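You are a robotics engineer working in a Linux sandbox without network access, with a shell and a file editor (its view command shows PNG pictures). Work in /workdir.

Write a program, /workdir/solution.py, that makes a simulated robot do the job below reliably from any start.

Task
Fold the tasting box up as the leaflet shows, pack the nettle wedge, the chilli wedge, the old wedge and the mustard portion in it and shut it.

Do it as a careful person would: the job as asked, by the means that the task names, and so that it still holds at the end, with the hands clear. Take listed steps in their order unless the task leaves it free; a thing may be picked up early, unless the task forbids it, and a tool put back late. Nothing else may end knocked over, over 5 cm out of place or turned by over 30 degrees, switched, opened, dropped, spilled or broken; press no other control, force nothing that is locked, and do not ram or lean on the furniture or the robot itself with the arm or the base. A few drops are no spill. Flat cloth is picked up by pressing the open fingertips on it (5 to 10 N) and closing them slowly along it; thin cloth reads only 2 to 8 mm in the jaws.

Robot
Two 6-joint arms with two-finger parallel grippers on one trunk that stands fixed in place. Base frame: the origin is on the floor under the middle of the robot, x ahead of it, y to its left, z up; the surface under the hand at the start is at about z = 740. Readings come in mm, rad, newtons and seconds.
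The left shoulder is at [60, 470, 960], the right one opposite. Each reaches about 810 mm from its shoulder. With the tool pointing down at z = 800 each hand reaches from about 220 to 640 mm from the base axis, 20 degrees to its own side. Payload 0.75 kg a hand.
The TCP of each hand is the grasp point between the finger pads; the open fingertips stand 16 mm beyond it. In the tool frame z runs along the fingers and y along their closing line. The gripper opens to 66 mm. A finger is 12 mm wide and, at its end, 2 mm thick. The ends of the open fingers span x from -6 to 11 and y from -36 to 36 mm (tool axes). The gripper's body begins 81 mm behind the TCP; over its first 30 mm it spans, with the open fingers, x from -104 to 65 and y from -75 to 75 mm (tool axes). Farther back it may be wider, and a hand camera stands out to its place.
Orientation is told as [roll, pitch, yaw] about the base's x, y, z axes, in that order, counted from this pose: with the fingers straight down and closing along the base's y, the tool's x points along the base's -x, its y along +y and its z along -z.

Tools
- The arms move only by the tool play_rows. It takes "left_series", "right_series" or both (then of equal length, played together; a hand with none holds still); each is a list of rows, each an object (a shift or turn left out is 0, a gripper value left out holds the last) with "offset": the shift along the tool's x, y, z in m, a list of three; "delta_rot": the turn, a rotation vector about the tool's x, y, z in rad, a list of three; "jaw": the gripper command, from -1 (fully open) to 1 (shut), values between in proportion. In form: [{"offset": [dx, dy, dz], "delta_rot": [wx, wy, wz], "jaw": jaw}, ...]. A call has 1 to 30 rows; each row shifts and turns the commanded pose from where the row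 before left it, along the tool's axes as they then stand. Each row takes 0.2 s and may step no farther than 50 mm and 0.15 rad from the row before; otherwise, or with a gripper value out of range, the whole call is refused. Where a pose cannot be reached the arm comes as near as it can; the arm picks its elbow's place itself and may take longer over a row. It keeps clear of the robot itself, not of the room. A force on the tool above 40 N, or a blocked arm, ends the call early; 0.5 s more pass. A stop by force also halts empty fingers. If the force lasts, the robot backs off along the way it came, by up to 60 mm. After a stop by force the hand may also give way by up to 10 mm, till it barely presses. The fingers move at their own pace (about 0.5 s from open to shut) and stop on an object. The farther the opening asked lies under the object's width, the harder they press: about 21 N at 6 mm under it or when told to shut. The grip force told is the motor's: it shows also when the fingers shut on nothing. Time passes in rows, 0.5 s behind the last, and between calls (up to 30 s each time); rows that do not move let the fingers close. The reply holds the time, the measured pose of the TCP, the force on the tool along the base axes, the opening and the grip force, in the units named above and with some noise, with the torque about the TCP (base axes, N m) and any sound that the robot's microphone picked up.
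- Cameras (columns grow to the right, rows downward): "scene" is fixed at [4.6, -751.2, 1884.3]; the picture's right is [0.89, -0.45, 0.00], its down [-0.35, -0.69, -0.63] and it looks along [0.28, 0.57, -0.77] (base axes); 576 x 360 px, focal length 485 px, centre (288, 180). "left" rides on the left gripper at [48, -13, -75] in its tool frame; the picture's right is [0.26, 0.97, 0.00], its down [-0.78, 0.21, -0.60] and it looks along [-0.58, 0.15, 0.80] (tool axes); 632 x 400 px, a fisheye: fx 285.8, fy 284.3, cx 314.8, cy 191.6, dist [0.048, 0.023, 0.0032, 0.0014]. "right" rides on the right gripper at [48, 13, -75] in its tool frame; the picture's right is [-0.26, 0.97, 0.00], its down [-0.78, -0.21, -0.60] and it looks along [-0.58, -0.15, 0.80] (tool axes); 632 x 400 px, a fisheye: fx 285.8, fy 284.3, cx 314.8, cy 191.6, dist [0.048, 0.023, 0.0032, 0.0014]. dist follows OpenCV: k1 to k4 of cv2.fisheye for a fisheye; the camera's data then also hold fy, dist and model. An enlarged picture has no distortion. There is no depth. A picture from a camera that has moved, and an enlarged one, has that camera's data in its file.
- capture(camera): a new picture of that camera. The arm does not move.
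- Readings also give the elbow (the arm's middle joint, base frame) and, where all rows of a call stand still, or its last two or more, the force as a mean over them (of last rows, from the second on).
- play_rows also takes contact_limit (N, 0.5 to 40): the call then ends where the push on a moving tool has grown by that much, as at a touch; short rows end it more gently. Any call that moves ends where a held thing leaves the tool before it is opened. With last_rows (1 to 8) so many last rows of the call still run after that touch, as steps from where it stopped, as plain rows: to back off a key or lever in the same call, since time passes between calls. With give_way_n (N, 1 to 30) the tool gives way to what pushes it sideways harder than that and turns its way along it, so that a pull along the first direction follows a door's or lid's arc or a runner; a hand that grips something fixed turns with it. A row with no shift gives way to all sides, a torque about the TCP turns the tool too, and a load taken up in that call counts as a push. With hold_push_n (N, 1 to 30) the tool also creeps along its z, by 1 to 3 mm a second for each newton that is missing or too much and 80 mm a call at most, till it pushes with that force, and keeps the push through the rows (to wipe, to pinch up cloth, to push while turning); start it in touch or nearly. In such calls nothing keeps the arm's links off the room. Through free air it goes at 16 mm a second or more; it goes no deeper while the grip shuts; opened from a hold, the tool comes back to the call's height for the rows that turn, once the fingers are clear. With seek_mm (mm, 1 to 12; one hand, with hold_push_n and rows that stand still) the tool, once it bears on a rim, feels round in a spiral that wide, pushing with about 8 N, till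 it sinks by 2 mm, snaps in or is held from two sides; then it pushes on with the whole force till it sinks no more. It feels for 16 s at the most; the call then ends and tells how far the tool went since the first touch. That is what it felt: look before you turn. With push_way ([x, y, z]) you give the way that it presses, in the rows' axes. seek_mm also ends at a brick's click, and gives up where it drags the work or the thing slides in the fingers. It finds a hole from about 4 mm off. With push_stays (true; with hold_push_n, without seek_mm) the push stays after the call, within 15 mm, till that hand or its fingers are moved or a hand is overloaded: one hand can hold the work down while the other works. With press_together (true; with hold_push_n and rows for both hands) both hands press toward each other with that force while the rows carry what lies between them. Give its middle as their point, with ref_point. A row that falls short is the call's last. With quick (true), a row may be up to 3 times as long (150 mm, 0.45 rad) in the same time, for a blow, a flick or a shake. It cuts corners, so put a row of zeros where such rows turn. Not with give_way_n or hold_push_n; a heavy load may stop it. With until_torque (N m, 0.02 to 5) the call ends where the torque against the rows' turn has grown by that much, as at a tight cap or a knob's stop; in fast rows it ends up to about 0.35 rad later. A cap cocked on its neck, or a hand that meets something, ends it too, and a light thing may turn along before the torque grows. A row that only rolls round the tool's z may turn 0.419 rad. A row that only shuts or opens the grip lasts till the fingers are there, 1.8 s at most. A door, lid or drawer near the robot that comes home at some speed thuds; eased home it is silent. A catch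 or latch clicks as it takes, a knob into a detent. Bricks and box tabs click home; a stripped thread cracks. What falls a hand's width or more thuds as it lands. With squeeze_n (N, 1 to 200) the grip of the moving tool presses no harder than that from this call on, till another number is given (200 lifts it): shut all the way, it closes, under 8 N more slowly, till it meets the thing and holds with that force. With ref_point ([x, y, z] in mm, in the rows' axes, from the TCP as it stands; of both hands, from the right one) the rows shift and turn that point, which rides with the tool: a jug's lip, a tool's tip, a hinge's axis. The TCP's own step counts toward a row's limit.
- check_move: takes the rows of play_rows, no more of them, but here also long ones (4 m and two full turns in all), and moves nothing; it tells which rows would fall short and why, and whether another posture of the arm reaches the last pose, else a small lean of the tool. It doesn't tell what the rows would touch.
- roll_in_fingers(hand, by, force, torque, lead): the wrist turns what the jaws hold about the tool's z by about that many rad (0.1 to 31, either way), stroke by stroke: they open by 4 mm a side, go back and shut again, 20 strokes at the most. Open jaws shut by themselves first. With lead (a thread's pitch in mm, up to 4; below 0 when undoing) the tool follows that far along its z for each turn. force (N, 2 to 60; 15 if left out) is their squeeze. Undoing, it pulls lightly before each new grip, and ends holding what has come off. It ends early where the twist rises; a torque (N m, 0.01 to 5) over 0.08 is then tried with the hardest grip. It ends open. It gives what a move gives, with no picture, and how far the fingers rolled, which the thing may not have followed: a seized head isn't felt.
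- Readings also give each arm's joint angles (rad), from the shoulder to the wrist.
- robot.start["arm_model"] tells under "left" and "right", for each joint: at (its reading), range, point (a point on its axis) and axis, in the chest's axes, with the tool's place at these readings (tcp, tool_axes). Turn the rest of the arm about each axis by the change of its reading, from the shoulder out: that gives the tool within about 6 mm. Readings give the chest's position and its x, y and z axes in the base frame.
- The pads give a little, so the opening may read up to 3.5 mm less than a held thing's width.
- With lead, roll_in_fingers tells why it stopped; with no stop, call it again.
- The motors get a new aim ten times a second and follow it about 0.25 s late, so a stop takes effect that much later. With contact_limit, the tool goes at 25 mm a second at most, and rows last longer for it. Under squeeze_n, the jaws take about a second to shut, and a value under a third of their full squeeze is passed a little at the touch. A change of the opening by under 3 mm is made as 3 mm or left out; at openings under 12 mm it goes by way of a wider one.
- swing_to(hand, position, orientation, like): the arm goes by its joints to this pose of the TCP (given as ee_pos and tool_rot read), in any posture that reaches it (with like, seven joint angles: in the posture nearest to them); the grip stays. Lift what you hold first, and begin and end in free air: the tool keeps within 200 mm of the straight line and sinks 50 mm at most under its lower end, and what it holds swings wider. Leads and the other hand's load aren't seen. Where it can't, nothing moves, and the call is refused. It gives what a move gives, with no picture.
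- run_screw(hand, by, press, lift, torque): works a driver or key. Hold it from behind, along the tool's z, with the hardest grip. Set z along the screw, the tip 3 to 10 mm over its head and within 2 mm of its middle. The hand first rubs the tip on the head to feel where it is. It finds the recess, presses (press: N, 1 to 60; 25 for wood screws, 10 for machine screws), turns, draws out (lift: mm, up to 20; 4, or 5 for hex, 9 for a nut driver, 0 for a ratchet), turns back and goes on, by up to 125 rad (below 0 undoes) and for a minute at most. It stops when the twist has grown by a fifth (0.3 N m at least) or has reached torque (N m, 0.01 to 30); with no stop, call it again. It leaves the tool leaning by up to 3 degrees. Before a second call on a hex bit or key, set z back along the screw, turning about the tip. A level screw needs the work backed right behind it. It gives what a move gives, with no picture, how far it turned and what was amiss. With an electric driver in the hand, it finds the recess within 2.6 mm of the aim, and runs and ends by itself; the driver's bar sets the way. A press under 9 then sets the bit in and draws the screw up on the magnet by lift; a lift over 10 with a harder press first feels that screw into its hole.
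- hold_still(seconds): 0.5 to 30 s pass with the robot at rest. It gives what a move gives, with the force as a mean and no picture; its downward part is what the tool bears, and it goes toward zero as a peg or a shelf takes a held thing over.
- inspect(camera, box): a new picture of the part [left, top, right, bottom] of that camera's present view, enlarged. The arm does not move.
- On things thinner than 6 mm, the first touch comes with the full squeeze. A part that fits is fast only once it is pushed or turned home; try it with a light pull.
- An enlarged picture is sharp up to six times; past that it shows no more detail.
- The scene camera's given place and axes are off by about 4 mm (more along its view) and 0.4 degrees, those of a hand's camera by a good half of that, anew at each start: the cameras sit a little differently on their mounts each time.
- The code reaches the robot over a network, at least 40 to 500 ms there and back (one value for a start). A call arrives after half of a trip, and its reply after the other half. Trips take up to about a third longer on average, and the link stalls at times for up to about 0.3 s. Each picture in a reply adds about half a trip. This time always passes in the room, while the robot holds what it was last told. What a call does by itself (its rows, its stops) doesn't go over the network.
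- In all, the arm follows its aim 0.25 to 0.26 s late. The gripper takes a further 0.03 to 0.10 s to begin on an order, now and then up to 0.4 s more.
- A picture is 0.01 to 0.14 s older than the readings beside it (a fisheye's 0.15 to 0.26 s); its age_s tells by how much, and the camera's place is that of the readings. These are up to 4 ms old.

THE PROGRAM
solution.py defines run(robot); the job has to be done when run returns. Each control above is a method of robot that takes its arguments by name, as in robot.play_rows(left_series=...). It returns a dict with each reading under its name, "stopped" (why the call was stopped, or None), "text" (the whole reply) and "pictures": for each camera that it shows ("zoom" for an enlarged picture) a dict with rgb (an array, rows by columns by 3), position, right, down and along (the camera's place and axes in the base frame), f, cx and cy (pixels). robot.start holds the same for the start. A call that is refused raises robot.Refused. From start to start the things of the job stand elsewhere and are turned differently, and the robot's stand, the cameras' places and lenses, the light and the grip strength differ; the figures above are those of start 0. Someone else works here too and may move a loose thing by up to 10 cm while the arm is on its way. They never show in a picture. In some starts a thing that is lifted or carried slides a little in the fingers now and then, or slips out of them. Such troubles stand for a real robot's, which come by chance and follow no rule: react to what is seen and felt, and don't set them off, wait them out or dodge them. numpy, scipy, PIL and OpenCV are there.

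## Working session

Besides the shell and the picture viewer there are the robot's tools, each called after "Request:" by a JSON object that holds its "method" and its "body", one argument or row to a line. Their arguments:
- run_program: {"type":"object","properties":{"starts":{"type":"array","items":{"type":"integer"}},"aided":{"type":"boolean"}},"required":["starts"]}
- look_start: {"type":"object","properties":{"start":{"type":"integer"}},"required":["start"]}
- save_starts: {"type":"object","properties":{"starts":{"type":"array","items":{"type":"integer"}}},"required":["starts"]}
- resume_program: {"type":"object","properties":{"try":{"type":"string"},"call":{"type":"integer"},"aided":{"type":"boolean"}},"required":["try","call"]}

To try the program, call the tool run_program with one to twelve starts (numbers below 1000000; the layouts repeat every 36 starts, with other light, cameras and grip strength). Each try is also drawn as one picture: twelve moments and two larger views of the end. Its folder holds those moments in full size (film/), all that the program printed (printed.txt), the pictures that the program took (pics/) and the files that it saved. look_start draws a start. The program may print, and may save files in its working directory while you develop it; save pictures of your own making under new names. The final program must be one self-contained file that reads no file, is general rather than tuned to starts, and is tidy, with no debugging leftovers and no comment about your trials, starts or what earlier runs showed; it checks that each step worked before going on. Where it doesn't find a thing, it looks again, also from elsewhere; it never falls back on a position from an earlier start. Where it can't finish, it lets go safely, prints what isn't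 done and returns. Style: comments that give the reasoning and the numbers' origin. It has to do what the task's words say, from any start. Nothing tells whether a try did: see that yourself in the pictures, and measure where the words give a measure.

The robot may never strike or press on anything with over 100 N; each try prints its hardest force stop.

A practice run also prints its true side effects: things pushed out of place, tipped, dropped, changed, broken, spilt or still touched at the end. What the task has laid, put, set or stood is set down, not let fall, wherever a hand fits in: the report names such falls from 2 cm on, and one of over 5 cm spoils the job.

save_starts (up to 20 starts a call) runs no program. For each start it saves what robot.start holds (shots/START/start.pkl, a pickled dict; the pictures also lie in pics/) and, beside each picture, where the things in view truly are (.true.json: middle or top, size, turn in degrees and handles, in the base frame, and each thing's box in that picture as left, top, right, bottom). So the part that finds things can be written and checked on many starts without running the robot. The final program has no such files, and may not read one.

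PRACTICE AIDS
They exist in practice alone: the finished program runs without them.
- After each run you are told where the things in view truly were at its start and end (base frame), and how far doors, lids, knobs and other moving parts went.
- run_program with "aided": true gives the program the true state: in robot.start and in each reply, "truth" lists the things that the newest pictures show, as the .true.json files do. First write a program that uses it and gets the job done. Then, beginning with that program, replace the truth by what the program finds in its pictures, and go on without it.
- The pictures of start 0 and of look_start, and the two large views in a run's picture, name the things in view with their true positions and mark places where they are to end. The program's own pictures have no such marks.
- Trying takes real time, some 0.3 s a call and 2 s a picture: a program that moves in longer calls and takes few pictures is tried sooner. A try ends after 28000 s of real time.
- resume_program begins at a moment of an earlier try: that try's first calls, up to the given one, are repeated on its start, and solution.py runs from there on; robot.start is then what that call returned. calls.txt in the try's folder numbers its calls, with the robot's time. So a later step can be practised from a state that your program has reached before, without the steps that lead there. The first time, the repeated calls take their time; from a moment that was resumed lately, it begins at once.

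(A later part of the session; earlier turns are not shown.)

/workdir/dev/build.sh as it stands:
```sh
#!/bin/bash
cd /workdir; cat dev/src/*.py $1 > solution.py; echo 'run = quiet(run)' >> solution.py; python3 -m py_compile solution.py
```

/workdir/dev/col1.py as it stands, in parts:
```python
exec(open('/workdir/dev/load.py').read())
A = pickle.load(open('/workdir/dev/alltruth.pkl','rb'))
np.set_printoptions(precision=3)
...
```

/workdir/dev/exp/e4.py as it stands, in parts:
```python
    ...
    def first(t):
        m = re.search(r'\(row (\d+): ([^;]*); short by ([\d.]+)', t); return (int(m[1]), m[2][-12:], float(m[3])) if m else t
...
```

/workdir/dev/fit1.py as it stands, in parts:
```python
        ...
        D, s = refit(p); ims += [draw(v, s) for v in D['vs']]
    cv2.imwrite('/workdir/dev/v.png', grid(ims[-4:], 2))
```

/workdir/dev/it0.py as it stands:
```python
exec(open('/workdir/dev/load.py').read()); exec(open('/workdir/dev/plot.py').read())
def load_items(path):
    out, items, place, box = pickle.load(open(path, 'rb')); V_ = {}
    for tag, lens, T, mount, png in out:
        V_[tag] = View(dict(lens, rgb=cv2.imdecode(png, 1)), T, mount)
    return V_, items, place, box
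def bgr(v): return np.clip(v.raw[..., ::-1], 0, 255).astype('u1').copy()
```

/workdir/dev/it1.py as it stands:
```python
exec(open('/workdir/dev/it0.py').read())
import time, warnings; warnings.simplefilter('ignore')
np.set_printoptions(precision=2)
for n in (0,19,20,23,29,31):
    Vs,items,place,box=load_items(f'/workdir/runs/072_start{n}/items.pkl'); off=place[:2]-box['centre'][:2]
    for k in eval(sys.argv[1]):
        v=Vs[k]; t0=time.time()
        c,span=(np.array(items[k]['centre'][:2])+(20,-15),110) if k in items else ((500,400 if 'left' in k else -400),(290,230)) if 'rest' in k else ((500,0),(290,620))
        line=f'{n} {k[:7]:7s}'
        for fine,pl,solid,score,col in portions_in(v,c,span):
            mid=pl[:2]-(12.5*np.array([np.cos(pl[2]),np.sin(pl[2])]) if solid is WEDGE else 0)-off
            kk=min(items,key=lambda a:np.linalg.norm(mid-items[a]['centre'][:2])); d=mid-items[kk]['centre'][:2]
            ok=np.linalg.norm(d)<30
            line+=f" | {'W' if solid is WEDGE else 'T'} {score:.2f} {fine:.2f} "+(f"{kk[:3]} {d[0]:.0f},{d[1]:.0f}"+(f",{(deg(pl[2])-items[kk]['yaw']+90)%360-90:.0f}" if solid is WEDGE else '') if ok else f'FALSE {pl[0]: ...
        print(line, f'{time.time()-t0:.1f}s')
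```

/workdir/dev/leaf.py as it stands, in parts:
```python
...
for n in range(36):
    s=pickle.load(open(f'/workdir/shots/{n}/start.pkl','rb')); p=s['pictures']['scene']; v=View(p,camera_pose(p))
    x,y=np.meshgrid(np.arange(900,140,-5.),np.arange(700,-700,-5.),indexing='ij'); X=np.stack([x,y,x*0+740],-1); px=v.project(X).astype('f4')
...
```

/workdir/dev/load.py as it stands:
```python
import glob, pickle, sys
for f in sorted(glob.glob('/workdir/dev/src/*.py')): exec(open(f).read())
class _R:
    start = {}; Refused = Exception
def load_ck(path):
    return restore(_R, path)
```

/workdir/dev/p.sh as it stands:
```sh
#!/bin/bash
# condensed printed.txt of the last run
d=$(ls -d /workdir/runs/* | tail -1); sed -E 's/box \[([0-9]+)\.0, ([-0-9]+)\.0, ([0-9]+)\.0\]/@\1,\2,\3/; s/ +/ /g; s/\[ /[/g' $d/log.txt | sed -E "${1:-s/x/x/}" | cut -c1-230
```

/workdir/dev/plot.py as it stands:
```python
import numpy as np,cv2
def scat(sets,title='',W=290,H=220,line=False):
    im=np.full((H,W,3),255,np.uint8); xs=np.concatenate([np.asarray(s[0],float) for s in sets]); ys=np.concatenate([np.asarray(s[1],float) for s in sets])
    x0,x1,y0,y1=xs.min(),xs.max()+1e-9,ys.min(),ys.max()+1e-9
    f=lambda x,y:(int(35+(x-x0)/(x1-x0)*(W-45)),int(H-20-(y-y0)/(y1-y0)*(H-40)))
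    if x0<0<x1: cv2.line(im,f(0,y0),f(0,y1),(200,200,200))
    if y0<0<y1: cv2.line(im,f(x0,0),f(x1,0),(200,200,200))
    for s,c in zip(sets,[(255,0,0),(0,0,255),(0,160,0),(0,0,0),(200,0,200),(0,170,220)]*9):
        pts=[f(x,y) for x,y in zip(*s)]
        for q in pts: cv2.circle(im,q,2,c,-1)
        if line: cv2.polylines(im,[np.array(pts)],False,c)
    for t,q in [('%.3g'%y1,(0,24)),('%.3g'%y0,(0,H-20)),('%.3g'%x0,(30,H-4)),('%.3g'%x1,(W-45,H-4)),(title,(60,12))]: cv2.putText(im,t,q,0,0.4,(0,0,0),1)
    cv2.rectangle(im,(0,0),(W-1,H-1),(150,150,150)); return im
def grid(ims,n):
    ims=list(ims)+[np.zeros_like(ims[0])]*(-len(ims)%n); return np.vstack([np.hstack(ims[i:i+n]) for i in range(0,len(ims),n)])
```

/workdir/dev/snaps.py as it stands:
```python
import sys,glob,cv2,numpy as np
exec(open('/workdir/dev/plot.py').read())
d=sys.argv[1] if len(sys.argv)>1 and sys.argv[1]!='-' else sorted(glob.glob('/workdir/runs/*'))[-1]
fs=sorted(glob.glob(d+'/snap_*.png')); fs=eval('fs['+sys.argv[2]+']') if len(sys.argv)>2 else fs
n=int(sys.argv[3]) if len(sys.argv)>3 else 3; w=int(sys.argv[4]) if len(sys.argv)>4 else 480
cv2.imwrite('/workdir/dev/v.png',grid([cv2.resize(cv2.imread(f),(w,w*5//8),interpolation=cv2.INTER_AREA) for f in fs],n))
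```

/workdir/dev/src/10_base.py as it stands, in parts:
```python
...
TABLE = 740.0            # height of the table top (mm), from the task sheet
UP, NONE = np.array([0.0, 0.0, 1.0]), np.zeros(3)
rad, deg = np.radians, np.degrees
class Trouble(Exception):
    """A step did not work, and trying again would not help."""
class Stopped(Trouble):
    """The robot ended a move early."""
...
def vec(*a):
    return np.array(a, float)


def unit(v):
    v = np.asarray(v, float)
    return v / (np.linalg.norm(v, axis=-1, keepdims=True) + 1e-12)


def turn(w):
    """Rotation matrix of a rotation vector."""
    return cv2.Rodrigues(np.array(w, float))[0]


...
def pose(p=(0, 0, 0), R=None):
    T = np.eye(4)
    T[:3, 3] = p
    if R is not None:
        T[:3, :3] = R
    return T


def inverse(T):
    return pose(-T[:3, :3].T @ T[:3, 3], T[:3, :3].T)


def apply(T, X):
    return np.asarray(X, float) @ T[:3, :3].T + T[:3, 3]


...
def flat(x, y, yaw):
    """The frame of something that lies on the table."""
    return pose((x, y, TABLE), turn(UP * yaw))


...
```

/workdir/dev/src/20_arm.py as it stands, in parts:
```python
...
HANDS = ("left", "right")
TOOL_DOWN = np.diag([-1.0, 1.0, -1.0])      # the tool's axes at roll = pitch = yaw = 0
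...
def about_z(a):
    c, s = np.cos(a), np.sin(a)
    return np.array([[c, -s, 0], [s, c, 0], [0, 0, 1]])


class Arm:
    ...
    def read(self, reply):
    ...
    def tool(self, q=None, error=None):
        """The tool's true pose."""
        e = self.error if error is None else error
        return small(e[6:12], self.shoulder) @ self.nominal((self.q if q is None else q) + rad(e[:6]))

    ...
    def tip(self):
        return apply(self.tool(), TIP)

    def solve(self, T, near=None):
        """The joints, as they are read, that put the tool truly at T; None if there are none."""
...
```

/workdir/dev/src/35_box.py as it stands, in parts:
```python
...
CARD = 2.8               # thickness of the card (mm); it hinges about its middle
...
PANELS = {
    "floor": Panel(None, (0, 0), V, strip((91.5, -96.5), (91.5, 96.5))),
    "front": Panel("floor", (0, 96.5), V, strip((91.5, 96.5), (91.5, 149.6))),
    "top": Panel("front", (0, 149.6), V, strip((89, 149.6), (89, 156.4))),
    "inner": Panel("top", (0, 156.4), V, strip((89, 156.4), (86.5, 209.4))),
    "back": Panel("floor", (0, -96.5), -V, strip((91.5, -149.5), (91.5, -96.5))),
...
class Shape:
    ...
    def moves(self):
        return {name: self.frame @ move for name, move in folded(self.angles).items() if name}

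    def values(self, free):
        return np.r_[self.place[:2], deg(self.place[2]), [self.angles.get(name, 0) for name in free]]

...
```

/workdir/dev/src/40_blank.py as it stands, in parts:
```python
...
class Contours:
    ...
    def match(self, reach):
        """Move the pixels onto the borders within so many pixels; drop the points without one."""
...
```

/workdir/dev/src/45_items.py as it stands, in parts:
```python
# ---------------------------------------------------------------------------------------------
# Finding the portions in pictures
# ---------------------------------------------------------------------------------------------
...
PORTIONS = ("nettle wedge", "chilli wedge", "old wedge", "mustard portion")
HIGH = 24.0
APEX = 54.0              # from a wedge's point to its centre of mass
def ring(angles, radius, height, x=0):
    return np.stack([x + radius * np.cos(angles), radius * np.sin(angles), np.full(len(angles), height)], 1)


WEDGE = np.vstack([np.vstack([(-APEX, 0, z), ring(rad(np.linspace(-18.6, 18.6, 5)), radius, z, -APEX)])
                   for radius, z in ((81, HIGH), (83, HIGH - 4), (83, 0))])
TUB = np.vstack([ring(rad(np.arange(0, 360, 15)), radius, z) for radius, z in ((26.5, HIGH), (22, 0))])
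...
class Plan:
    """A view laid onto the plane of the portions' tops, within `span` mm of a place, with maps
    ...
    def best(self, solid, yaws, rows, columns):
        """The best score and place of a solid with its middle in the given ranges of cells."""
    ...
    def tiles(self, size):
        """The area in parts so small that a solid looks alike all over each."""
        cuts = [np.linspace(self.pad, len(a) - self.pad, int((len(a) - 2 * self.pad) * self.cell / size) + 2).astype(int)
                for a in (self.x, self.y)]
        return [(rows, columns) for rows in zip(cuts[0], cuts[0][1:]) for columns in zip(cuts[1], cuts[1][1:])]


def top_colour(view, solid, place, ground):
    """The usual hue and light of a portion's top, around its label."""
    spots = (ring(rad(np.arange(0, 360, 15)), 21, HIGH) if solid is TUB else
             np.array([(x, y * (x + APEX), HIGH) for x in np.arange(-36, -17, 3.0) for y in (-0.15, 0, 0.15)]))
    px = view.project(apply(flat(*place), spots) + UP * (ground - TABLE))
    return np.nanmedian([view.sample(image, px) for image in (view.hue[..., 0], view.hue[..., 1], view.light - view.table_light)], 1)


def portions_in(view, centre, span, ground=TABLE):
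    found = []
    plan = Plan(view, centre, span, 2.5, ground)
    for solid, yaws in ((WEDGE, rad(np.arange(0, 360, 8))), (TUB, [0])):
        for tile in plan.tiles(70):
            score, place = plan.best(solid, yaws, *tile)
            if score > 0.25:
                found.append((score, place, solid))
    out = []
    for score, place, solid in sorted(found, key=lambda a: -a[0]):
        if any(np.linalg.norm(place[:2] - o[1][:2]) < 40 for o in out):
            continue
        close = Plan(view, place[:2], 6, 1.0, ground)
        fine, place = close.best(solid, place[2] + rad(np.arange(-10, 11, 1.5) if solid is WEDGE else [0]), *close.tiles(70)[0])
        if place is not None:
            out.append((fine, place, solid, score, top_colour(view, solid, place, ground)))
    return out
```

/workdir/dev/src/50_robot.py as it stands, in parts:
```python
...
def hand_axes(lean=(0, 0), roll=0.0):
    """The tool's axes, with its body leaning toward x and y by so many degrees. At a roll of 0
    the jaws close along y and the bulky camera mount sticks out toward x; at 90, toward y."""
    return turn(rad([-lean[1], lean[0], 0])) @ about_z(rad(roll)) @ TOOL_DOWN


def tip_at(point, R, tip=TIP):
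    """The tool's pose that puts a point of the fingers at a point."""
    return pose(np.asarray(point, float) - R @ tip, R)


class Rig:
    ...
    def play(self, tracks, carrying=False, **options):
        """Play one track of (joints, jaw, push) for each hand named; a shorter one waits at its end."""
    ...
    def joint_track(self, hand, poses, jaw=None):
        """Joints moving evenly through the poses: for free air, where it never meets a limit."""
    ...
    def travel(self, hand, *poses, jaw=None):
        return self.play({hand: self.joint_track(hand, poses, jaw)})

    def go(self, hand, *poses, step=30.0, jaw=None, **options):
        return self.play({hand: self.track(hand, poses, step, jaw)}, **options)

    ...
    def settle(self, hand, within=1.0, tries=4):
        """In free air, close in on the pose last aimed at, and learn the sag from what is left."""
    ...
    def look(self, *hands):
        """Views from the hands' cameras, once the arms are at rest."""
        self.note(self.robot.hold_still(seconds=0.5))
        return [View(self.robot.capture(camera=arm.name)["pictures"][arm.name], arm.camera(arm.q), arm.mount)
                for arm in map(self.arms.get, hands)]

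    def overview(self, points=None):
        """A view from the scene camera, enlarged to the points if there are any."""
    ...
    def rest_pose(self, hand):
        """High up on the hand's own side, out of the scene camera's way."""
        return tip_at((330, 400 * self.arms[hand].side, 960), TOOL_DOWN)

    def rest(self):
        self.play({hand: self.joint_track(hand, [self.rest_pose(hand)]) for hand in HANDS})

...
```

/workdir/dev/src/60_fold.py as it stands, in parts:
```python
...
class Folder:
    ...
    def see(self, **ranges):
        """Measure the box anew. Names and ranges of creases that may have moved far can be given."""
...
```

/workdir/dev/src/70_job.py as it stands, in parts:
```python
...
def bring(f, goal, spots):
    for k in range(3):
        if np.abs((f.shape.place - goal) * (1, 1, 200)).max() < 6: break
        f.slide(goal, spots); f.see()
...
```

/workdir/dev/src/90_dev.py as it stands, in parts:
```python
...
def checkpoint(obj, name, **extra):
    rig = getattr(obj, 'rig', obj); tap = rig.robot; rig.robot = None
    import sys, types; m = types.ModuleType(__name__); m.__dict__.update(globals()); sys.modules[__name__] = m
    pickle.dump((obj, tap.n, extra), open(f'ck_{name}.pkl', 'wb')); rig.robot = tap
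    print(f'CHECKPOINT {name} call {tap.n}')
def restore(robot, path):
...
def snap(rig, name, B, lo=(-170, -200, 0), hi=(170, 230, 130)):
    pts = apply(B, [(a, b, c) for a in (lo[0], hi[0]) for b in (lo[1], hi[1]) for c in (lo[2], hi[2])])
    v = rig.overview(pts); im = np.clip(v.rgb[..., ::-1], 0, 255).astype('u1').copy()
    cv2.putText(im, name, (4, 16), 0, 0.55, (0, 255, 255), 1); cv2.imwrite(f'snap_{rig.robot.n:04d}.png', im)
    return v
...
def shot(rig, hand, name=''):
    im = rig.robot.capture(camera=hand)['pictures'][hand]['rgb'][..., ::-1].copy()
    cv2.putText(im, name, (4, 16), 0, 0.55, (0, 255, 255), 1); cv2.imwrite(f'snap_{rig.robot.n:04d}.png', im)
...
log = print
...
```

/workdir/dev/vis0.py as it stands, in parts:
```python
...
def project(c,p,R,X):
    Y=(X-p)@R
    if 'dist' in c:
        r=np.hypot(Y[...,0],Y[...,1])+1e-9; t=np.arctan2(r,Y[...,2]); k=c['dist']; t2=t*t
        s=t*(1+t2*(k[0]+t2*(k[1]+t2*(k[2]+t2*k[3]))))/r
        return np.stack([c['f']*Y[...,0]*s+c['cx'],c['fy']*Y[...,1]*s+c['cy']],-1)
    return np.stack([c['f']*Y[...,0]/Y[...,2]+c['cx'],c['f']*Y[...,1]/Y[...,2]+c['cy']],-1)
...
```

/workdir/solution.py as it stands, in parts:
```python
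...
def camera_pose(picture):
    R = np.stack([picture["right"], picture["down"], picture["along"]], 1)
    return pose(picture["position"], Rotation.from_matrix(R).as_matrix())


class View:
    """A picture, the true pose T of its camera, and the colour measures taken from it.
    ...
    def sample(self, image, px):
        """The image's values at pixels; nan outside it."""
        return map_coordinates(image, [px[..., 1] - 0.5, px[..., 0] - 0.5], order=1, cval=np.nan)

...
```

```bash
cd /workdir; sed -i 's/if score > 0.25:/if score > 0.36:/' dev/src/45_items.py; python3 dev/it1.py "('rest left','rest right','scene')"
```

```text
0 rest le | W 0.79 0.84 chi -2,1,-2 [ 0.58 -0.13 -0.14] | W 0.36 0.32 FALSE 344,329 [ 0.1  -0.31  0.06] 0.7s
0 rest ri 0.6s
0 scene   | T 0.86 0.82 mus -0,-1 [ 0.13 -1.07  0.05] | W 0.72 0.71 chi -1,3,0 [ 0.44 -0.15 -0.13] | W 0.44 0.45 net 1,5,1 [-0.27 -0.29 -0.04] | W 0.40 0.37 FALSE 472,-338 [-0.03 -0.09 -1.02] | W 0.38 0.36 FALSE 782,-108 [-0.01 -0.1   0.48] | W 0.36 0.33 FALSE 242,281 [ 0.11 -0.3   0.05] 1.8s
19 rest le | W 0.41 0.39 chi -2,2,2 [ 0.86 -0.22 -0.33] 0.7s
19 rest ri | W 0.72 0.63 old 2,1,-0 [-0.02 -0.07  0.27] | T 0.45 0.40 mus 3,-0 [ 0.08 -0.85  0.19] | W 0.39 0.34 FALSE 396,-436 [ 0.11 -0.29  0.2 ] 0.7s
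19 scene   | W 0.77 0.72 chi -2,2,1 [ 0.68 -0.12 -0.13] | T 0.77 0.75 mus 2,-1 [ 0.1  -0.85  0.16] | W 0.57 0.50 net -0,2,-2 [-0.26 -0.33 -0.09] | W 0.54 0.54 old 1,-2,3 [-0.03 -0.12  0.21] | W 0.46 0.36 FALSE 362,273 [-0.02 -0.04 -0.86] | W 0.44 0.40 FALSE 426,206 [-0.03 -0.03 -0.85] | W 0.42 0.38 FALSE 360,194 [-0.06 -0.01 -1.42] 1.9s
20 rest le | W 0.65 0.56 net 1,2,-2 [-0.35 -0.5  -0.24] | W 0.43 0.35 chi -1,-3,8 [-0.01  0.02  0.59] | W 0.40 0.27 net -20,21,-47 [-0.2  -0.27 -0.48] 0.8s
20 rest ri | W 0.58 0.49 old -4,1,-0 [-0.03 -0.01  0.54] | T 0.39 0.42 mus 1,1 [ 0.09 -1.26  0.04] 0.7s
20 scene   | T 0.79 0.73 mus 0,1 [ 0.11 -0.54  0.49] | W 0.74 0.72 old -2,-0,-0 [ 0.01 -0.03  0.47] | W 0.44 0.46 net 3,6,-1 [-0.31 -0.4  -0.22] | W 0.37 0.32 FALSE 334,-258 [ 0.02 -0.03 -0.93] 1.7s
23 rest le | W 0.76 0.72 chi -4,1,0 [ 0.33 -0.03  0.19] 0.6s
23 rest ri | W 0.64 0.57 old 6,2,0 [-0.02 -0.06  0.29] 0.6s
23 scene   | T 0.75 0.69 mus 2,2 [ 0.03 -0.33  0.53] | W 0.65 0.58 old 5,4,2 [-0.02 -0.05  0.29] | W 0.53 0.52 chi -2,2,-1 [ 0.32 -0.32 -0.13] 1.7s
29 rest le | W 0.81 0.80 chi 2,2,0 [ 0.74 -0.18 -0.24] 0.7s
29 rest ri | W 0.62 0.52 old -2,-3,-1 [-0.05 -0.08  0.26] | T 0.40 0.44 mus -3,2 [ 0.01 -1.25 -0.01] 0.7s
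29 scene   | W 0.77 0.74 chi 0,4,0 [ 0.64 -0.15 -0.1 ] | T 0.61 0.62 mus -1,2 [ 0.07 -0.77  0.21] | W 0.54 0.48 net 1,-3,2 [-0.23 -0.32  0.02] | W 0.40 0.36 FALSE 478,284 [ 0.13 -0.26  0.19] | W 0.38 0.34 FALSE 402,336 [ 0.13 -0.27  0.23] | W 0.37 0.33 FALSE 292,315 [ 0.13 -0.27  0.16] | W 0.37 0.33 FALSE 240,238 [ 0.18 -0.32 -0.17] 2.0s
31 rest le | W 0.59 0.54 chi 1,-0,2 [ 0.67 -0.11  0.01] | W 0.54 0.47 net -3,-1,-0 [-0.29 -0.4  -0.01] | W 0.41 0.33 FALSE 356,326 [ 0.13 -0.3   0.11] | W 0.40 0.34 FALSE 458,329 [ 0.13 -0.3   0.15] 0.9s
31 rest ri | T 0.81 0.77 mus -1,0 [ 0.12 -1.42 -0.  ] | W 0.43 0.53 old -0,1,0 [-0.03 -0.08  0.26] 0.7s
31 scene   | W 0.79 0.73 chi 0,3,-0 [ 0.83 -0.17 -0.2 ] | W 0.59 0.54 net -0,2,-0 [-0.32 -0.45 -0.12] | W 0.39 0.35 FALSE 534,265 [ 0.16 -0.28  0.05] | W 0.38 0.35 FALSE 782,363 [ 0.   -0.06  0.67] | W 0.36 0.32 FALSE 292,258 [ 0.16 -0.29 -0.02] | W 0.36 0.34 FALSE 468,332 [ 0.16 -0.3   0.12] 1.9s
```

```bash
cd /workdir; python3 - <<'EOF'
exec(open('/workdir/dev/it0.py').read())
T=pickle.load(open('dev/alltruth.pkl','rb'))
ims=[]
for n in range(36):
    s=pickle.load(open(f'/workdir/shots/{n}/start.pkl','rb')); p=s['pictures']['scene']; v=View(p,camera_pose(p))
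    x,y=np.meshgrid(np.arange(1000,140,-6.),np.arange(750,-750,-6.),indexing='ij'); X=np.stack([x,y,x*0+740],-1); px=v.project(X).astype('f4')
    im=cv2.remap(p['rgb'][...,::-1].copy(),px[...,0],px[...,1],cv2.INTER_LINEAR)
    for yy in (600,450,-450,-600): cv2.line(im,(int((750-yy)/6),100),(int((750-yy)/6),140),(0,0,255))
    cv2.putText(im,str(n),(2,14),0,0.5,(0,255,255),1); ims.append(im)
cv2.imwrite('dev/v.png',grid(ims,6))
EOF
```

```text
(no output)
```

View /workdir/dev/v.png

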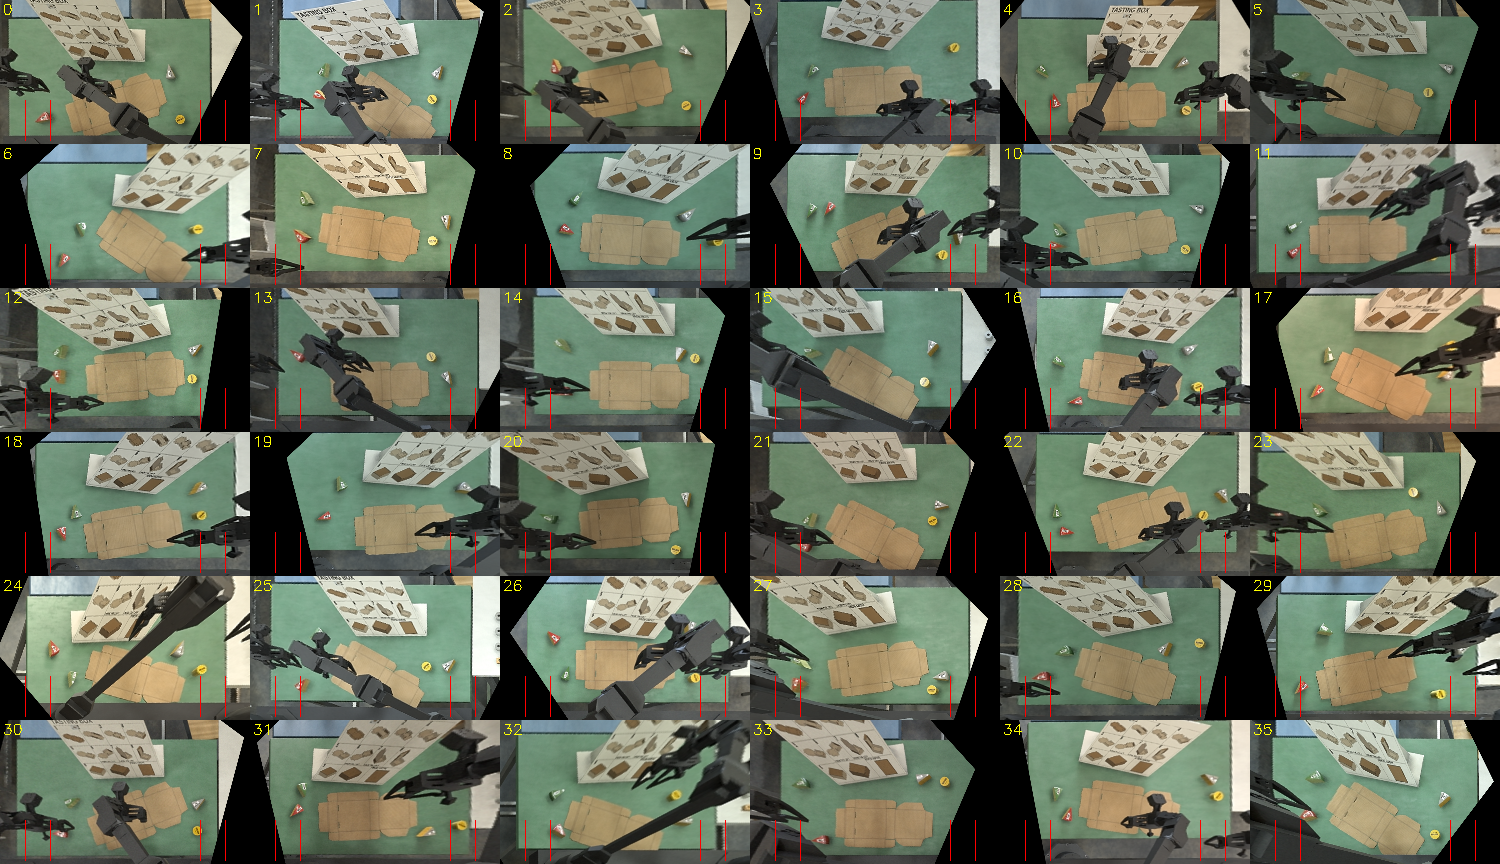

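```bash
cd /workdir; python3 - <<'EOF'
p='/workdir/dev/src/45_items.py'; s=open(p).read()
s=s[:s.index("def top_colour")]+'''def kind_of(view, solid, place, ground):
    """Which portion a matched outline is, by the colour of its top beside the label; or None."""
    spots = (ring(rad(np.arange(0, 360, 15)), 21, HIGH) if solid is TUB else
             np.array([(x, y * (x + APEX), HIGH) for x in np.arange(-36, -17, 3.0) for y in (-0.15, 0, 0.15)]))
    px = view.project(apply(flat(*place), spots) + UP * (ground - TABLE))
    red, blue, light = (np.median(np.nan_to_num(view.sample(image, px)))
                        for image in (view.hue[..., 0], view.hue[..., 1], view.light - view.table_light))
    if solid is TUB:
        return "mustard portion" if red > -0.12 and red - blue > 0.3 else None
    if red > 0.25:
        return "chilli wedge"
    if red < -0.15:
        return "nettle wedge"
    return "old wedge" if red - blue < 0.25 and light > -0.3 else None


def portions_in(view, centre, span, ground=TABLE):
    """The portions within `span` mm of a place, as (score, name, place), the surest first.

    A portion in full view scores 0.55 to 0.9; edges that only happen to fit score up to 0.4.
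    """
    plan, found = Plan(view, centre, span, 2.5, ground), []
    rough = [(*plan.best(solid, yaws, *tile), solid) for tile in plan.tiles(50)
             for solid, yaws in ((WEDGE, rad(np.arange(0, 360, 8))), (TUB, [0]))]
    for score, place, solid in sorted(rough, key=lambda match: -match[0]):
        if score < 0.36 or any(np.linalg.norm(place[:2] - other[:2]) < 35 for _, _, other in found):
            continue
        plan = Plan(view, place[:2], 6, 1.0, ground)
        turns = rad(np.arange(-9, 10, 1.5)) if solid is WEDGE else np.zeros(1)
        fine, place = plan.best(solid, place[2] + turns, *plan.tiles(50)[0])
        if fine > 0.3:
            found.append(((score + fine) / 2, kind_of(view, solid, place, ground), place))
    return [match for match in found if match[1]]


def footprint(name, place):
    return apply(flat(*place), WEDGE if "wedge" in name else TUB)
'''
open(p,'w').write(s)
EOF
cat > dev/src/65_pack.py <<'EOF'


# ---------------------------------------------------------------------------------------------
# Packing
# ---------------------------------------------------------------------------------------------

# The wedges lie on the tray's diagonals, their points 6 mm from the middle: that leaves room for
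# the fingers on both sides of each, and 7 mm for the lid's wings along the walls.
SLOTS = {name: vec(60 * np.cos(rad(angle)), 60 * np.sin(rad(angle)), rad(angle))
         for name, angle in zip(PORTIONS, (45, 135, -45, -135))}
SQUEEZE = 4.5            # N; soft food dents from 7 N on, and the first touch overshoots a little


def clearance(points, shapes):
    """The least distance, seen from above, of some points from the panels of some shapes."""
    least = np.inf
    for shape in shapes:
        for name, move in shape.moves().items():
            outline = apply(move, PANELS[name].corners)[:, :2].astype(np.float32)
            least = min(least, *(-cv2.pointPolygonTest(outline, (x, y), True) for x, y, _ in points))
    return least


class Packer:
    """Finds the portions, and carries them aside or into the box."""

    def __init__(self, folder):
        self.folder, self.rig = folder, folder.rig
        self.places = {}            # where each portion was last seen or put
        self.views = []             # the last survey of the table

    def ground(self, place):
        return TABLE + CARD * (clearance([(*place[:2], 0)], [self.folder.shape]) < 25)

    def hand_for(self, place):
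        return "left" if place[1] > 0 else "right"

    def survey(self):
        """Look over the whole table; gives all that may be a portion, the surest first."""
        rig, self.views, found = self.rig, [], []
        for pitch in (0, 16, 32):
            rig.play({hand: rig.joint_track(hand, [tip_at((330, 380 * arm.side, 1120), hand_axes((-pitch, 0)))], 66)
                      for hand, arm in rig.arms.items()})
            self.views += rig.look(*HANDS)
        rig.rest()
        self.views.append(rig.overview())
        for view in self.views:
            found += portions_in(view, (500, 0), (300, 650))
            found += portions_in(view, apply(self.folder.shape.frame, -120 * V)[:2], (110, 230), TABLE + CARD)
        return sorted(found, key=lambda match: -match[0])

    def look_at(self, name, place):
        """Look for a portion from close by, twice if it is not where it was; True if it is found."""
        for _ in range(2):
            hand = self.hand_for(place)
            arm, point = self.rig.arms[hand], vec(*place[:2], TABLE + 110)
            out = unit((point - arm.shoulder) * (1, 1, 0))
            R = about_z(np.arctan2(out[1], out[0])) @ hand_axes((-12, 0))
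            poses = [tip_at(point - back * out, R) for back in range(50, 200, 10)]
            self.rig.travel(hand, next((T for T in poses if arm.solve(T) is not None), poses[-1]), jaw=66)
            view, = self.rig.look(hand)
            found = portions_in(view, place[:2], 125, self.ground(place))
            log('   look', name, place[:2], [(round(s, 2), n[:3], p * (1, 1, 57.3)) for s, n, p in found])
            score, seen = next(((s, p) for s, n, p in found if n == name), (0, None))
            if seen is None:
                return False
            if score > 0.45 and np.linalg.norm((seen - place)[:2]) < 40:
                self.places[name] = seen
                return True
            place = seen
        return False

    def locate(self, name):
        """Where a portion is right now."""
        if name in self.places and self.look_at(name, self.places[name]):
            return self.places[name]
        for _ in range(2):
            tried = []
            for _, kind, place in self.survey():
                if kind == name and len(tried) < 4 and all(np.linalg.norm((place - p)[:2]) > 40 for p in tried):
                    tried.append(place)
                    if self.look_at(name, place):
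                        return self.places[name]
        raise Trouble(f"the {name} is not to be found")

    def grip_on(self, name, place, flip, tilt):
        """The tool's pose that grips a portion 7 mm above its foot. The pads meet a wedge with
        their edges on the side of its rind, so their middles lie 8 mm short of its centre of mass."""
        arm, wedge = self.rig.arms[self.hand_for(place)], "wedge" in name
        out = unit((vec(*place[:2], 0) - arm.shoulder) * (1, 1, 0))
        R = turn(np.cross(out, UP) * rad(tilt)) @ about_z(place[2] + flip) @ TOOL_DOWN
        # Of a leaning hand's open fingers, the lower one has to stay off the table.
        height = max(7, 3 + 33 * abs(R[2, 1])) + self.ground(place) - TABLE
        return tip_at(apply(flat(*place), (-8 * wedge, 0, height)), R)

    def way_for(self, name, place, goals, tilts):
        """A grip, and the pose that sets the portion down at one of the goals; None if there is none."""
        arm = self.rig.arms[self.hand_for(place)]
        flips = rad([0, 180] if "wedge" in name else np.arange(0, 360, 45))

        def room(T):
            # The camera mount has to keep off the robot's platform, and off the leaflet behind the box.
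            x, y, _ = apply(T, (-118, 0, -95))
            return min(x - 180, np.hypot(x - 750, y) - 250, 150) + 10 * T[0, 0] * -1

        for tilt in tilts:
            for grip in sorted((self.grip_on(name, place, flip, tilt) for flip in flips), key=room, reverse=True):
                for goal in goals:
                    drop = pose(UP * (self.ground(goal) - self.ground(place))) @ flat(*goal) @ inverse(flat(*place)) @ grip
                    if all(arm.solve(pose(UP * up) @ T) is not None for T in (grip, drop) for up in (-5, 80)):
                        return grip, drop, goal
        return None

    def carry(self, name, grip, drop, goal, lift):
        """Pick a portion up and set it down; False if it was missed or slipped out."""
        rig, hand = self.rig, self.hand_for(self.places[name])
        arm = rig.arms[hand]

        def above(T, height):
            return pose(UP * height) @ T

        rig.travel(hand, above(grip, 75), jaw=66)
        rig.go(hand, above(grip, 28), step=20)
        rig.settle(hand)
        rig.go(hand, grip, step=10)
        rig.go(hand, *[(grip, 0, NONE)] * 10, squeeze_n=SQUEEZE)
        width = arm.width
        log(f'   grip {width} g{rig.robot.last[hand + "_grasp_force"]}', dev_item(rig, name, hand))
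        try:
            # A wedge is 37 mm wide at its centre of mass, and the tub 53 mm.
            if abs(width - (37 if "wedge" in name else 52)) > 9:
                raise Stopped("missed")
            # The hand draws back from the leaflet before it turns, and turns the way its wrist can.
            start = pose((min(0, 500 - grip[0, 3]), 0, lift)) @ grip
            roll = arm.solve(drop) - arm.solve(start)
            roll = roll[0] - roll[5]
            roll += (np.arctan2(*(drop @ inverse(grip))[1::-1, 0]) - roll + np.pi) % (2 * np.pi) - np.pi
            way = [pose(start[:3, 3] + s * (above(drop, lift) - start)[:3, 3], about_z(s * roll) @ grip[:3, :3])
                   for s in np.linspace(0, 1, 7)]
            rig.go(hand, above(grip, 10), above(grip, lift), *way, step=20, carrying=True)
            log(f'   carried {arm.width}', dev_item(rig, name, hand))
            if arm.width < width - 12:
                raise Stopped("slipped")
            rig.go(hand, above(drop, 30), step=15, carrying=True)
            rig.settle(hand)
            rig.go(hand, above(drop, 6), above(drop, -1), above(drop, -1), step=6, carrying=True)
            self.places[name], done = goal, True
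        except Stopped as why:
            log('   lost', why)
            done = False
        T, wide = arm.tool(arm.aim), min(width + 14, 66) if done else 66
        rig.go(hand, *[(T, wide, NONE)] * 5, (above(T, 90 if done else 50), wide, NONE), step=15, squeeze_n=200)
        log('   put', dev_item(rig, name, hand))
        return done

    def bare(self, place, radius):
        """Whether the last survey showed table all round a place, or else a portion."""
        points = apply(flat(*place), ring(rad(np.arange(0, 360, 15)), radius, 0))
        seen = np.any([view.sample(view.green, view.project(points)) > 0.65 for view in self.views], 0)
        known = np.any([np.linalg.norm(points[:, :2] - p[:2], axis=1) < 65 for p in self.places.values()], 0)
        return (seen | known).mean() > 0.85

    def set_aside(self, name, shapes):
        """Move a portion to the nearest place within easy reach that is clear of all the shapes."""
        place = self.places[name]
        side, others = np.sign(place[1]), [p for other, p in self.places.items() if other != name]
        spots = [vec(x, y * side, yaw) for x in range(350, 571, 20) for y in range(370, 481, 20)
                 for yaw in (0, np.pi)]
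        spots = [spot for spot in spots if all(np.linalg.norm((spot - p)[:2]) > 115 for p in others)
                 and clearance(footprint(name, spot), shapes) > 60 and self.bare(spot, 55)]
        spots.sort(key=lambda spot: np.linalg.norm((spot - place)[:2]) - 30 * np.cos(spot[2] - place[2]))
        way = self.way_for(name, place, spots[:24], range(0, 33, 4))
        if way is None:
            raise Trouble(f"the {name} cannot be moved")
        return self.carry(name, *way, 38)

    def clear(self, shapes):
        """Take the portions out of the way of a box that is to have all these shapes."""
        found = self.survey()
        self.places = {name: place for _, name, place in found[::-1]}
        for name in PORTIONS:
            for attempt in range(5):
                if clearance(footprint(name, self.locate(name)), shapes) > 42:
                    break
                self.set_aside(name, shapes)
            else:
                raise Trouble(f"the {name} is still in the way")
        self.rig.rest()

    def is_packed(self, name):
        inside = apply(inverse(self.folder.shape.frame), footprint(name, self.places[name]))
        return np.abs(inside[:, :2]).max() < 83

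    def pack(self, name):
        for attempt in range(6):
            place, shape = self.locate(name), self.folder.shape
            if self.is_packed(name):
                hand = self.hand_for(place)
                self.rig.travel(hand, self.rig.rest_pose(hand))
                return
            slot = np.r_[apply(shape.frame, SLOTS[name] * (1, 1, 0))[:2], shape.place[2] + SLOTS[name][2]]
            turns = [0] if "wedge" in name else rad([0, 45, -45, 90, -90])
            way = self.way_for(name, place, [np.r_[slot[:2], slot[2] * ("wedge" in name) + t] for t in turns], [0])
            if way is None:
                self.set_aside(name, [shape])
            else:
                self.carry(name, *way, 70)
        raise Trouble(f"the {name} would not go into the box")
EOF
cat >> dev/src/90_dev.py <<'EOF'
def dev_item(rig, name, hand):
    t = rig.robot.truth.get(name)
    if not t: return ''
    return f"tip {rig.arms[hand].tip()} true {t['centre']} y{t['yaw']} t{t['tilt']}" + ('' if t['n'] == rig.robot.n else '?')
EOF
cat > dev/exp/e39.py <<'EOF'
def run(robot):
    f, ex = restore(robot, '/workdir/runs/068_start12/ck_back.pkl'); rig = f.rig; rig.mute = True
    bring(f, vec(385, 0, 0), {'left': (0, 10), 'right': (0, -240)})
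    p = Packer(f); rig.rest()
    for name in PORTIONS: p.pack(name)
    checkpoint(p, 'packed')
    snap(rig, 'end', f.shape.frame, (-120, -150, 0), (120, 120, 60)); f.see(); shot(rig, 'left')
EOF
dev/build.sh dev/exp/e39.py
```

```text
(no output)
```

Request:
{"method": "resume_program", "body": {
  "try": "068_start12",
  "call": 530,
  "aided": true
}}

```text
start 12: the program ran to its end; ended at 1501 s after 225 calls; force stops 0; side effects: none; picture: runs/073_start12/film.png
truly, at the start (base frame, mm): tasting box middle [476.0, 30.0, 741.0], turned -176.0 degrees; nettle wedge middle [631.0, 374.0, 752.0], turned 144.0 degrees; tasting box inside top [476.0, 28.0, 743.0], turned -176.0 degrees; chilli wedge middle [477.0, 384.0, 752.0], turned 13.0 degrees; old wedge middle [637.0, -422.0, 752.0], turned 125.0 degrees; mustard portion middle [459.0, -405.0, 752.0], turned -174.0 degrees; tasting box right front ear middle [349.0, 143.0, 741.0], turned to -0.0 degrees (shut 90.0, open 0.0); tasting box wall top middle [464.0, 182.0, 741.0], turned to -0.0 degrees (shut 90.0, open 0.0); tasting box right back ear middle [367.0, -101.0, 741.0], turned to 0.0 degrees (shut 90.0, open 0.0); tasting box inner wall middle [462.0, 212.0, 741.0], turned to -0.0 degrees (shut 90.0, open 0.0); tasting box front wall middle [466.0, 153.0, 741.0], turned to -0.0 degrees (shut 90.0, open 0.0); tasting box right lid wing middle [386.0, -222.0, 741.0], turned to 0.0 degrees (shut 90.0, open 0.0); tasting box right side middle [358.0, 21.0, 741.0], turned to 0.0 degrees (shut 90.0, open 0.0); tasting box back wall middle [485.0, -93.0, 741.0], turned to -0.0 degrees (shut 90.0, open 0.0); tasting box lid middle [494.0, -211.0, 741.0], turned to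 0.0 degrees (shut 90.0, open 0.0); tasting box left front ear middle [584.0, 161.0, 741.0], turned to -0.0 degrees (shut 90.0, open 0.0)
truly, at the end (base frame, mm): tasting box middle [389.0, 30.0, 741.0], turned -180.0 degrees; nettle wedge middle [419.0, 63.0, 755.0], turned 45.0 degrees; tasting box inside top [389.0, 28.0, 743.0], turned -180.0 degrees; chilli wedge middle [351.0, 68.0, 755.0], turned 135.0 degrees; old wedge middle [424.0, -29.0, 755.0], turned -44.0 degrees; mustard portion middle [352.0, -37.0, 755.0], turned -174.0 degrees; tasting box wall top middle [388.0, 124.0, 795.0], turned to 81.2 degrees (shut 90.0, open 0.0); tasting box inner wall middle [388.0, 120.0, 769.0], turned to 97.9 degrees (shut 90.0, open 0.0); tasting box front wall middle [388.0, 127.0, 768.0], turned to 89.5 degrees (shut 90.0, open 0.0); tasting box left front ear middle [451.0, 124.0, 768.0], turned to 89.6 degrees (shut 90.0, open 0.0); tasting box right lid wing middle [304.0, -215.0, 762.0], turned to 92.1 degrees (shut 90.0, open 0.0); tasting box right side middle [297.0, 30.0, 768.0], turned to 90.0 degrees (shut 90.0, open 0.0); tasting box lid middle [390.0, -211.0, 742.0], turned to -0.0 degrees (shut 90.0, open 0.0); tasting box right back ear middle [324.0, -76.0, 768.0], turned to 65.1 degrees (shut 90.0, open 0.0); tasting box left lid wing middle [478.0, -214.0, 762.0], turned to 86.4 degrees (shut 90.0, open 0.0); tasting box left side middle [480.0, 30.0, 768.0], turned to 89.8 degrees (shut 90.0, open 0.0)
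truly, parts that move: tasting box right front ear turns from 90 (shut) to 0 (open) degrees: -0 at the start, -0 to 89.6 on the way, 89.6 at the end; tasting box wall top turns from 90 (shut) to 0 (open) degrees: -0 at the start, -0 to 81.2 on the way, 81.2 at the end; tasting box right back ear turns from 90 (shut) to 0 (open) degrees: 0 at the start, 0 to 82.2 on the way, 65.1 at the end; tasting box inner wall turns from 90 (shut) to 0 (open) degrees: -0 at the start, -0 to 97.9 on the way, 97.9 at the end; tasting box front wall turns from 90 (shut) to 0 (open) degrees: -0 at the start, -0 to 89.5 on the way, 89.5 at the end; tasting box right lid wing turns from 90 (shut) to 0 (open) degrees: 0 at the start, 0 to 92.1 on the way, 92.1 at the end; tasting box right side turns from 90 (shut) to 0 (open) degrees: 0 at the start, 0 to 90 on the way, 90 at the end; tasting box back wall turns from 90 (shut) to 0 (open) degrees: -0 at the start, -0 to 0.1 on the way, 0 at the end
CHECKPOINT packed call 749
SEE 754 [382.3  28.6   0.5] n351 fS=91(90) fBE=89(75) nS=91(90) nBE=87(65) FW=91(90) fW=89(86) nW=90(92) FL=90(34) box [389.0, 30.0, 741.0] 0 t0 nS
```

```bash
cd /workdir; dev/p.sh; python3 dev/snaps.py - : 2 560
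```

```text
SEE 538 [385.3 5.8 0.8] n376 fS=91(90) fBE=90(85) nS=91(90) nBE=88(82) FW=92(90) fW=94(91) nW=90(92) FL=81(72) @391,6,742 1 t0 nS=
 look nettle wedge [613.5 379.5] [(np.float32(0.63), 'net', array([615. , 380.5, 144. ]))]
 grip 0.0 g25.9 tip [619.4 377.5 743.6] true [640.0, 301.0, 752.0] y147.0 t0
 lost missed
 put tip [622.5 376.8 798.3] true [640.0, 301.0, 752.0] y147.0 t0
 look nettle wedge [615. 380.5] []
 look nettle wedge [623.5 307.5] [(np.float32(0.63), 'net', array([623.5, 307.5, 147.5]))]
 grip 36.0 g3.6 tip [628.3 304.5 742.5] true [641.0, 300.0, 752.0] y148.0 t0
 carried 36.0 tip [419.3 41.9 818.2] true [420.0, 37.0, 828.0] y46.0 t0
 put tip [422.8 43.2 839.2] true [421.0, 40.0, 755.0] y46.0 t0
 look nettle wedge [427.1 48.8] [(np.float32(0.58), 'net', array([423.1, 48.8, 45. ]))]
 look chilli wedge [480. 386.] [(np.float32(0.76), 'chi', array([478.5, 386. , 13. ]))]
 grip 31.4 g3.9 tip [470.2 383.7 746.4] true [477.0, 383.0, 752.0] y13.0 t0
 carried 31.4 tip [346.5 41.5 819.1] true [353.0, 41.0, 825.0] y136.0 t0
 put tip [348.8 42.6 838.4] true [354.0, 44.0, 755.0] y135.0 t0
 look chilli wedge [342.3 47.6] [(np.float32(0.74), 'chi', array([340.8, 51.1, 136. ]))]
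 look old wedge [626. -411.5] [(np.float32(0.66), 'old', array([625.5, -412.5, 126.5]))]
 grip 32.2 g6.1 tip [631.2 -420.4 747.3] true [636.0, -422.0, 752.0] y125.0 t0
 call 664 play_rows [] stopped in row 26 (right hand): the held thing left the tool; the commanded pose is now the measured one
 lost stopped in row 26 (right hand): the held thing left the tool; the commanded pose is now the measured one
 put tip [465.3 -263.3 869.3] true [447.0, -310.0, 755.0] y160.0 t0
 look old wedge [625.5 -412.5] []
 look old wedge [432. -308.7] [(np.float32(0.59), 'old', array([426.5, -303.7, 161.5])), (np.float32(0.46), 'mus', array([452. , -403.7, 0. ])), (np.float32(0.39), 'net', array([425. , -359.2, 200. ]))]
 grip 33.6 g4.4 tip [428.5 -302.4 747.5] true [436.0, -300.0, 757.0] y171.0 t6
 call 696 play_rows [] stopped in row 4 (right hand): the held thing left the tool; the commanded pose is now the measured one
 lost stopped in row 4 (right hand): the held thing left the tool; the commanded pose is now the measured one
 put tip [428. -298.8 851.1] true [422.0, -276.0, 755.0] y166.0 t0
 look old wedge [426.5 -303.7] [(np.float32(0.51), 'old', array([405.5, -273.2, 166.5])), (np.float32(0.45), 'mus', array([451.5, -403.7, 0. ])), (np.float32(0.39), 'net', array([417. , -359.2, 342.5]))]
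 grip 34.3 g4.3 tip [412.6 -275.7 747.4] true [422.0, -276.0, 755.0] y166.0 t0
 carried 34.3 tip [422.8 -31.3 818.1] true [426.0, -29.0, 825.0] y-44.0 t0
 put tip [422.2 -30.5 838.2] true [424.0, -29.0, 755.0] y-44.0 t0
 look old wedge [428.3 -36. ] [(np.float32(0.65), 'old', array([426.8, -37. , 315. ]))]
 look mustard portion [452.5 -405. ] [(np.float32(0.85), 'mus', array([453., -404., 0.]))]
 grip 49.2 g3.4 tip [451.2 -403.6 745.4] true [459.0, -404.0, 752.0] y-174.0 t0
 carried 49.0 tip [341.9 -36.7 819. ] true [350.0, -36.0, 825.0] y-174.0 t1
 put tip [344. -36.7 839.3] true [352.0, -37.0, 755.0] y-174.0 t0
 look mustard portion [343.5 -37.2] [(np.float32(0.73), 'mus', array([346. , -37.2, 0. ])), (np.float32(0.57), 'net', array([419.5, 70.3, 45. ])), (np.float32(0.44), 'old', array([428. , -38.2, 315. ]))]
CHECKPOINT packed call 749
SEE 754 [382.3 28.6 0.5] n351 fS=91(90) fBE=89(75) nS=91(90) nBE=87(65) FW=91(90) fW=89(86) nW=90(92) FL=90(34) @389,30,741 0 t0 nS
```

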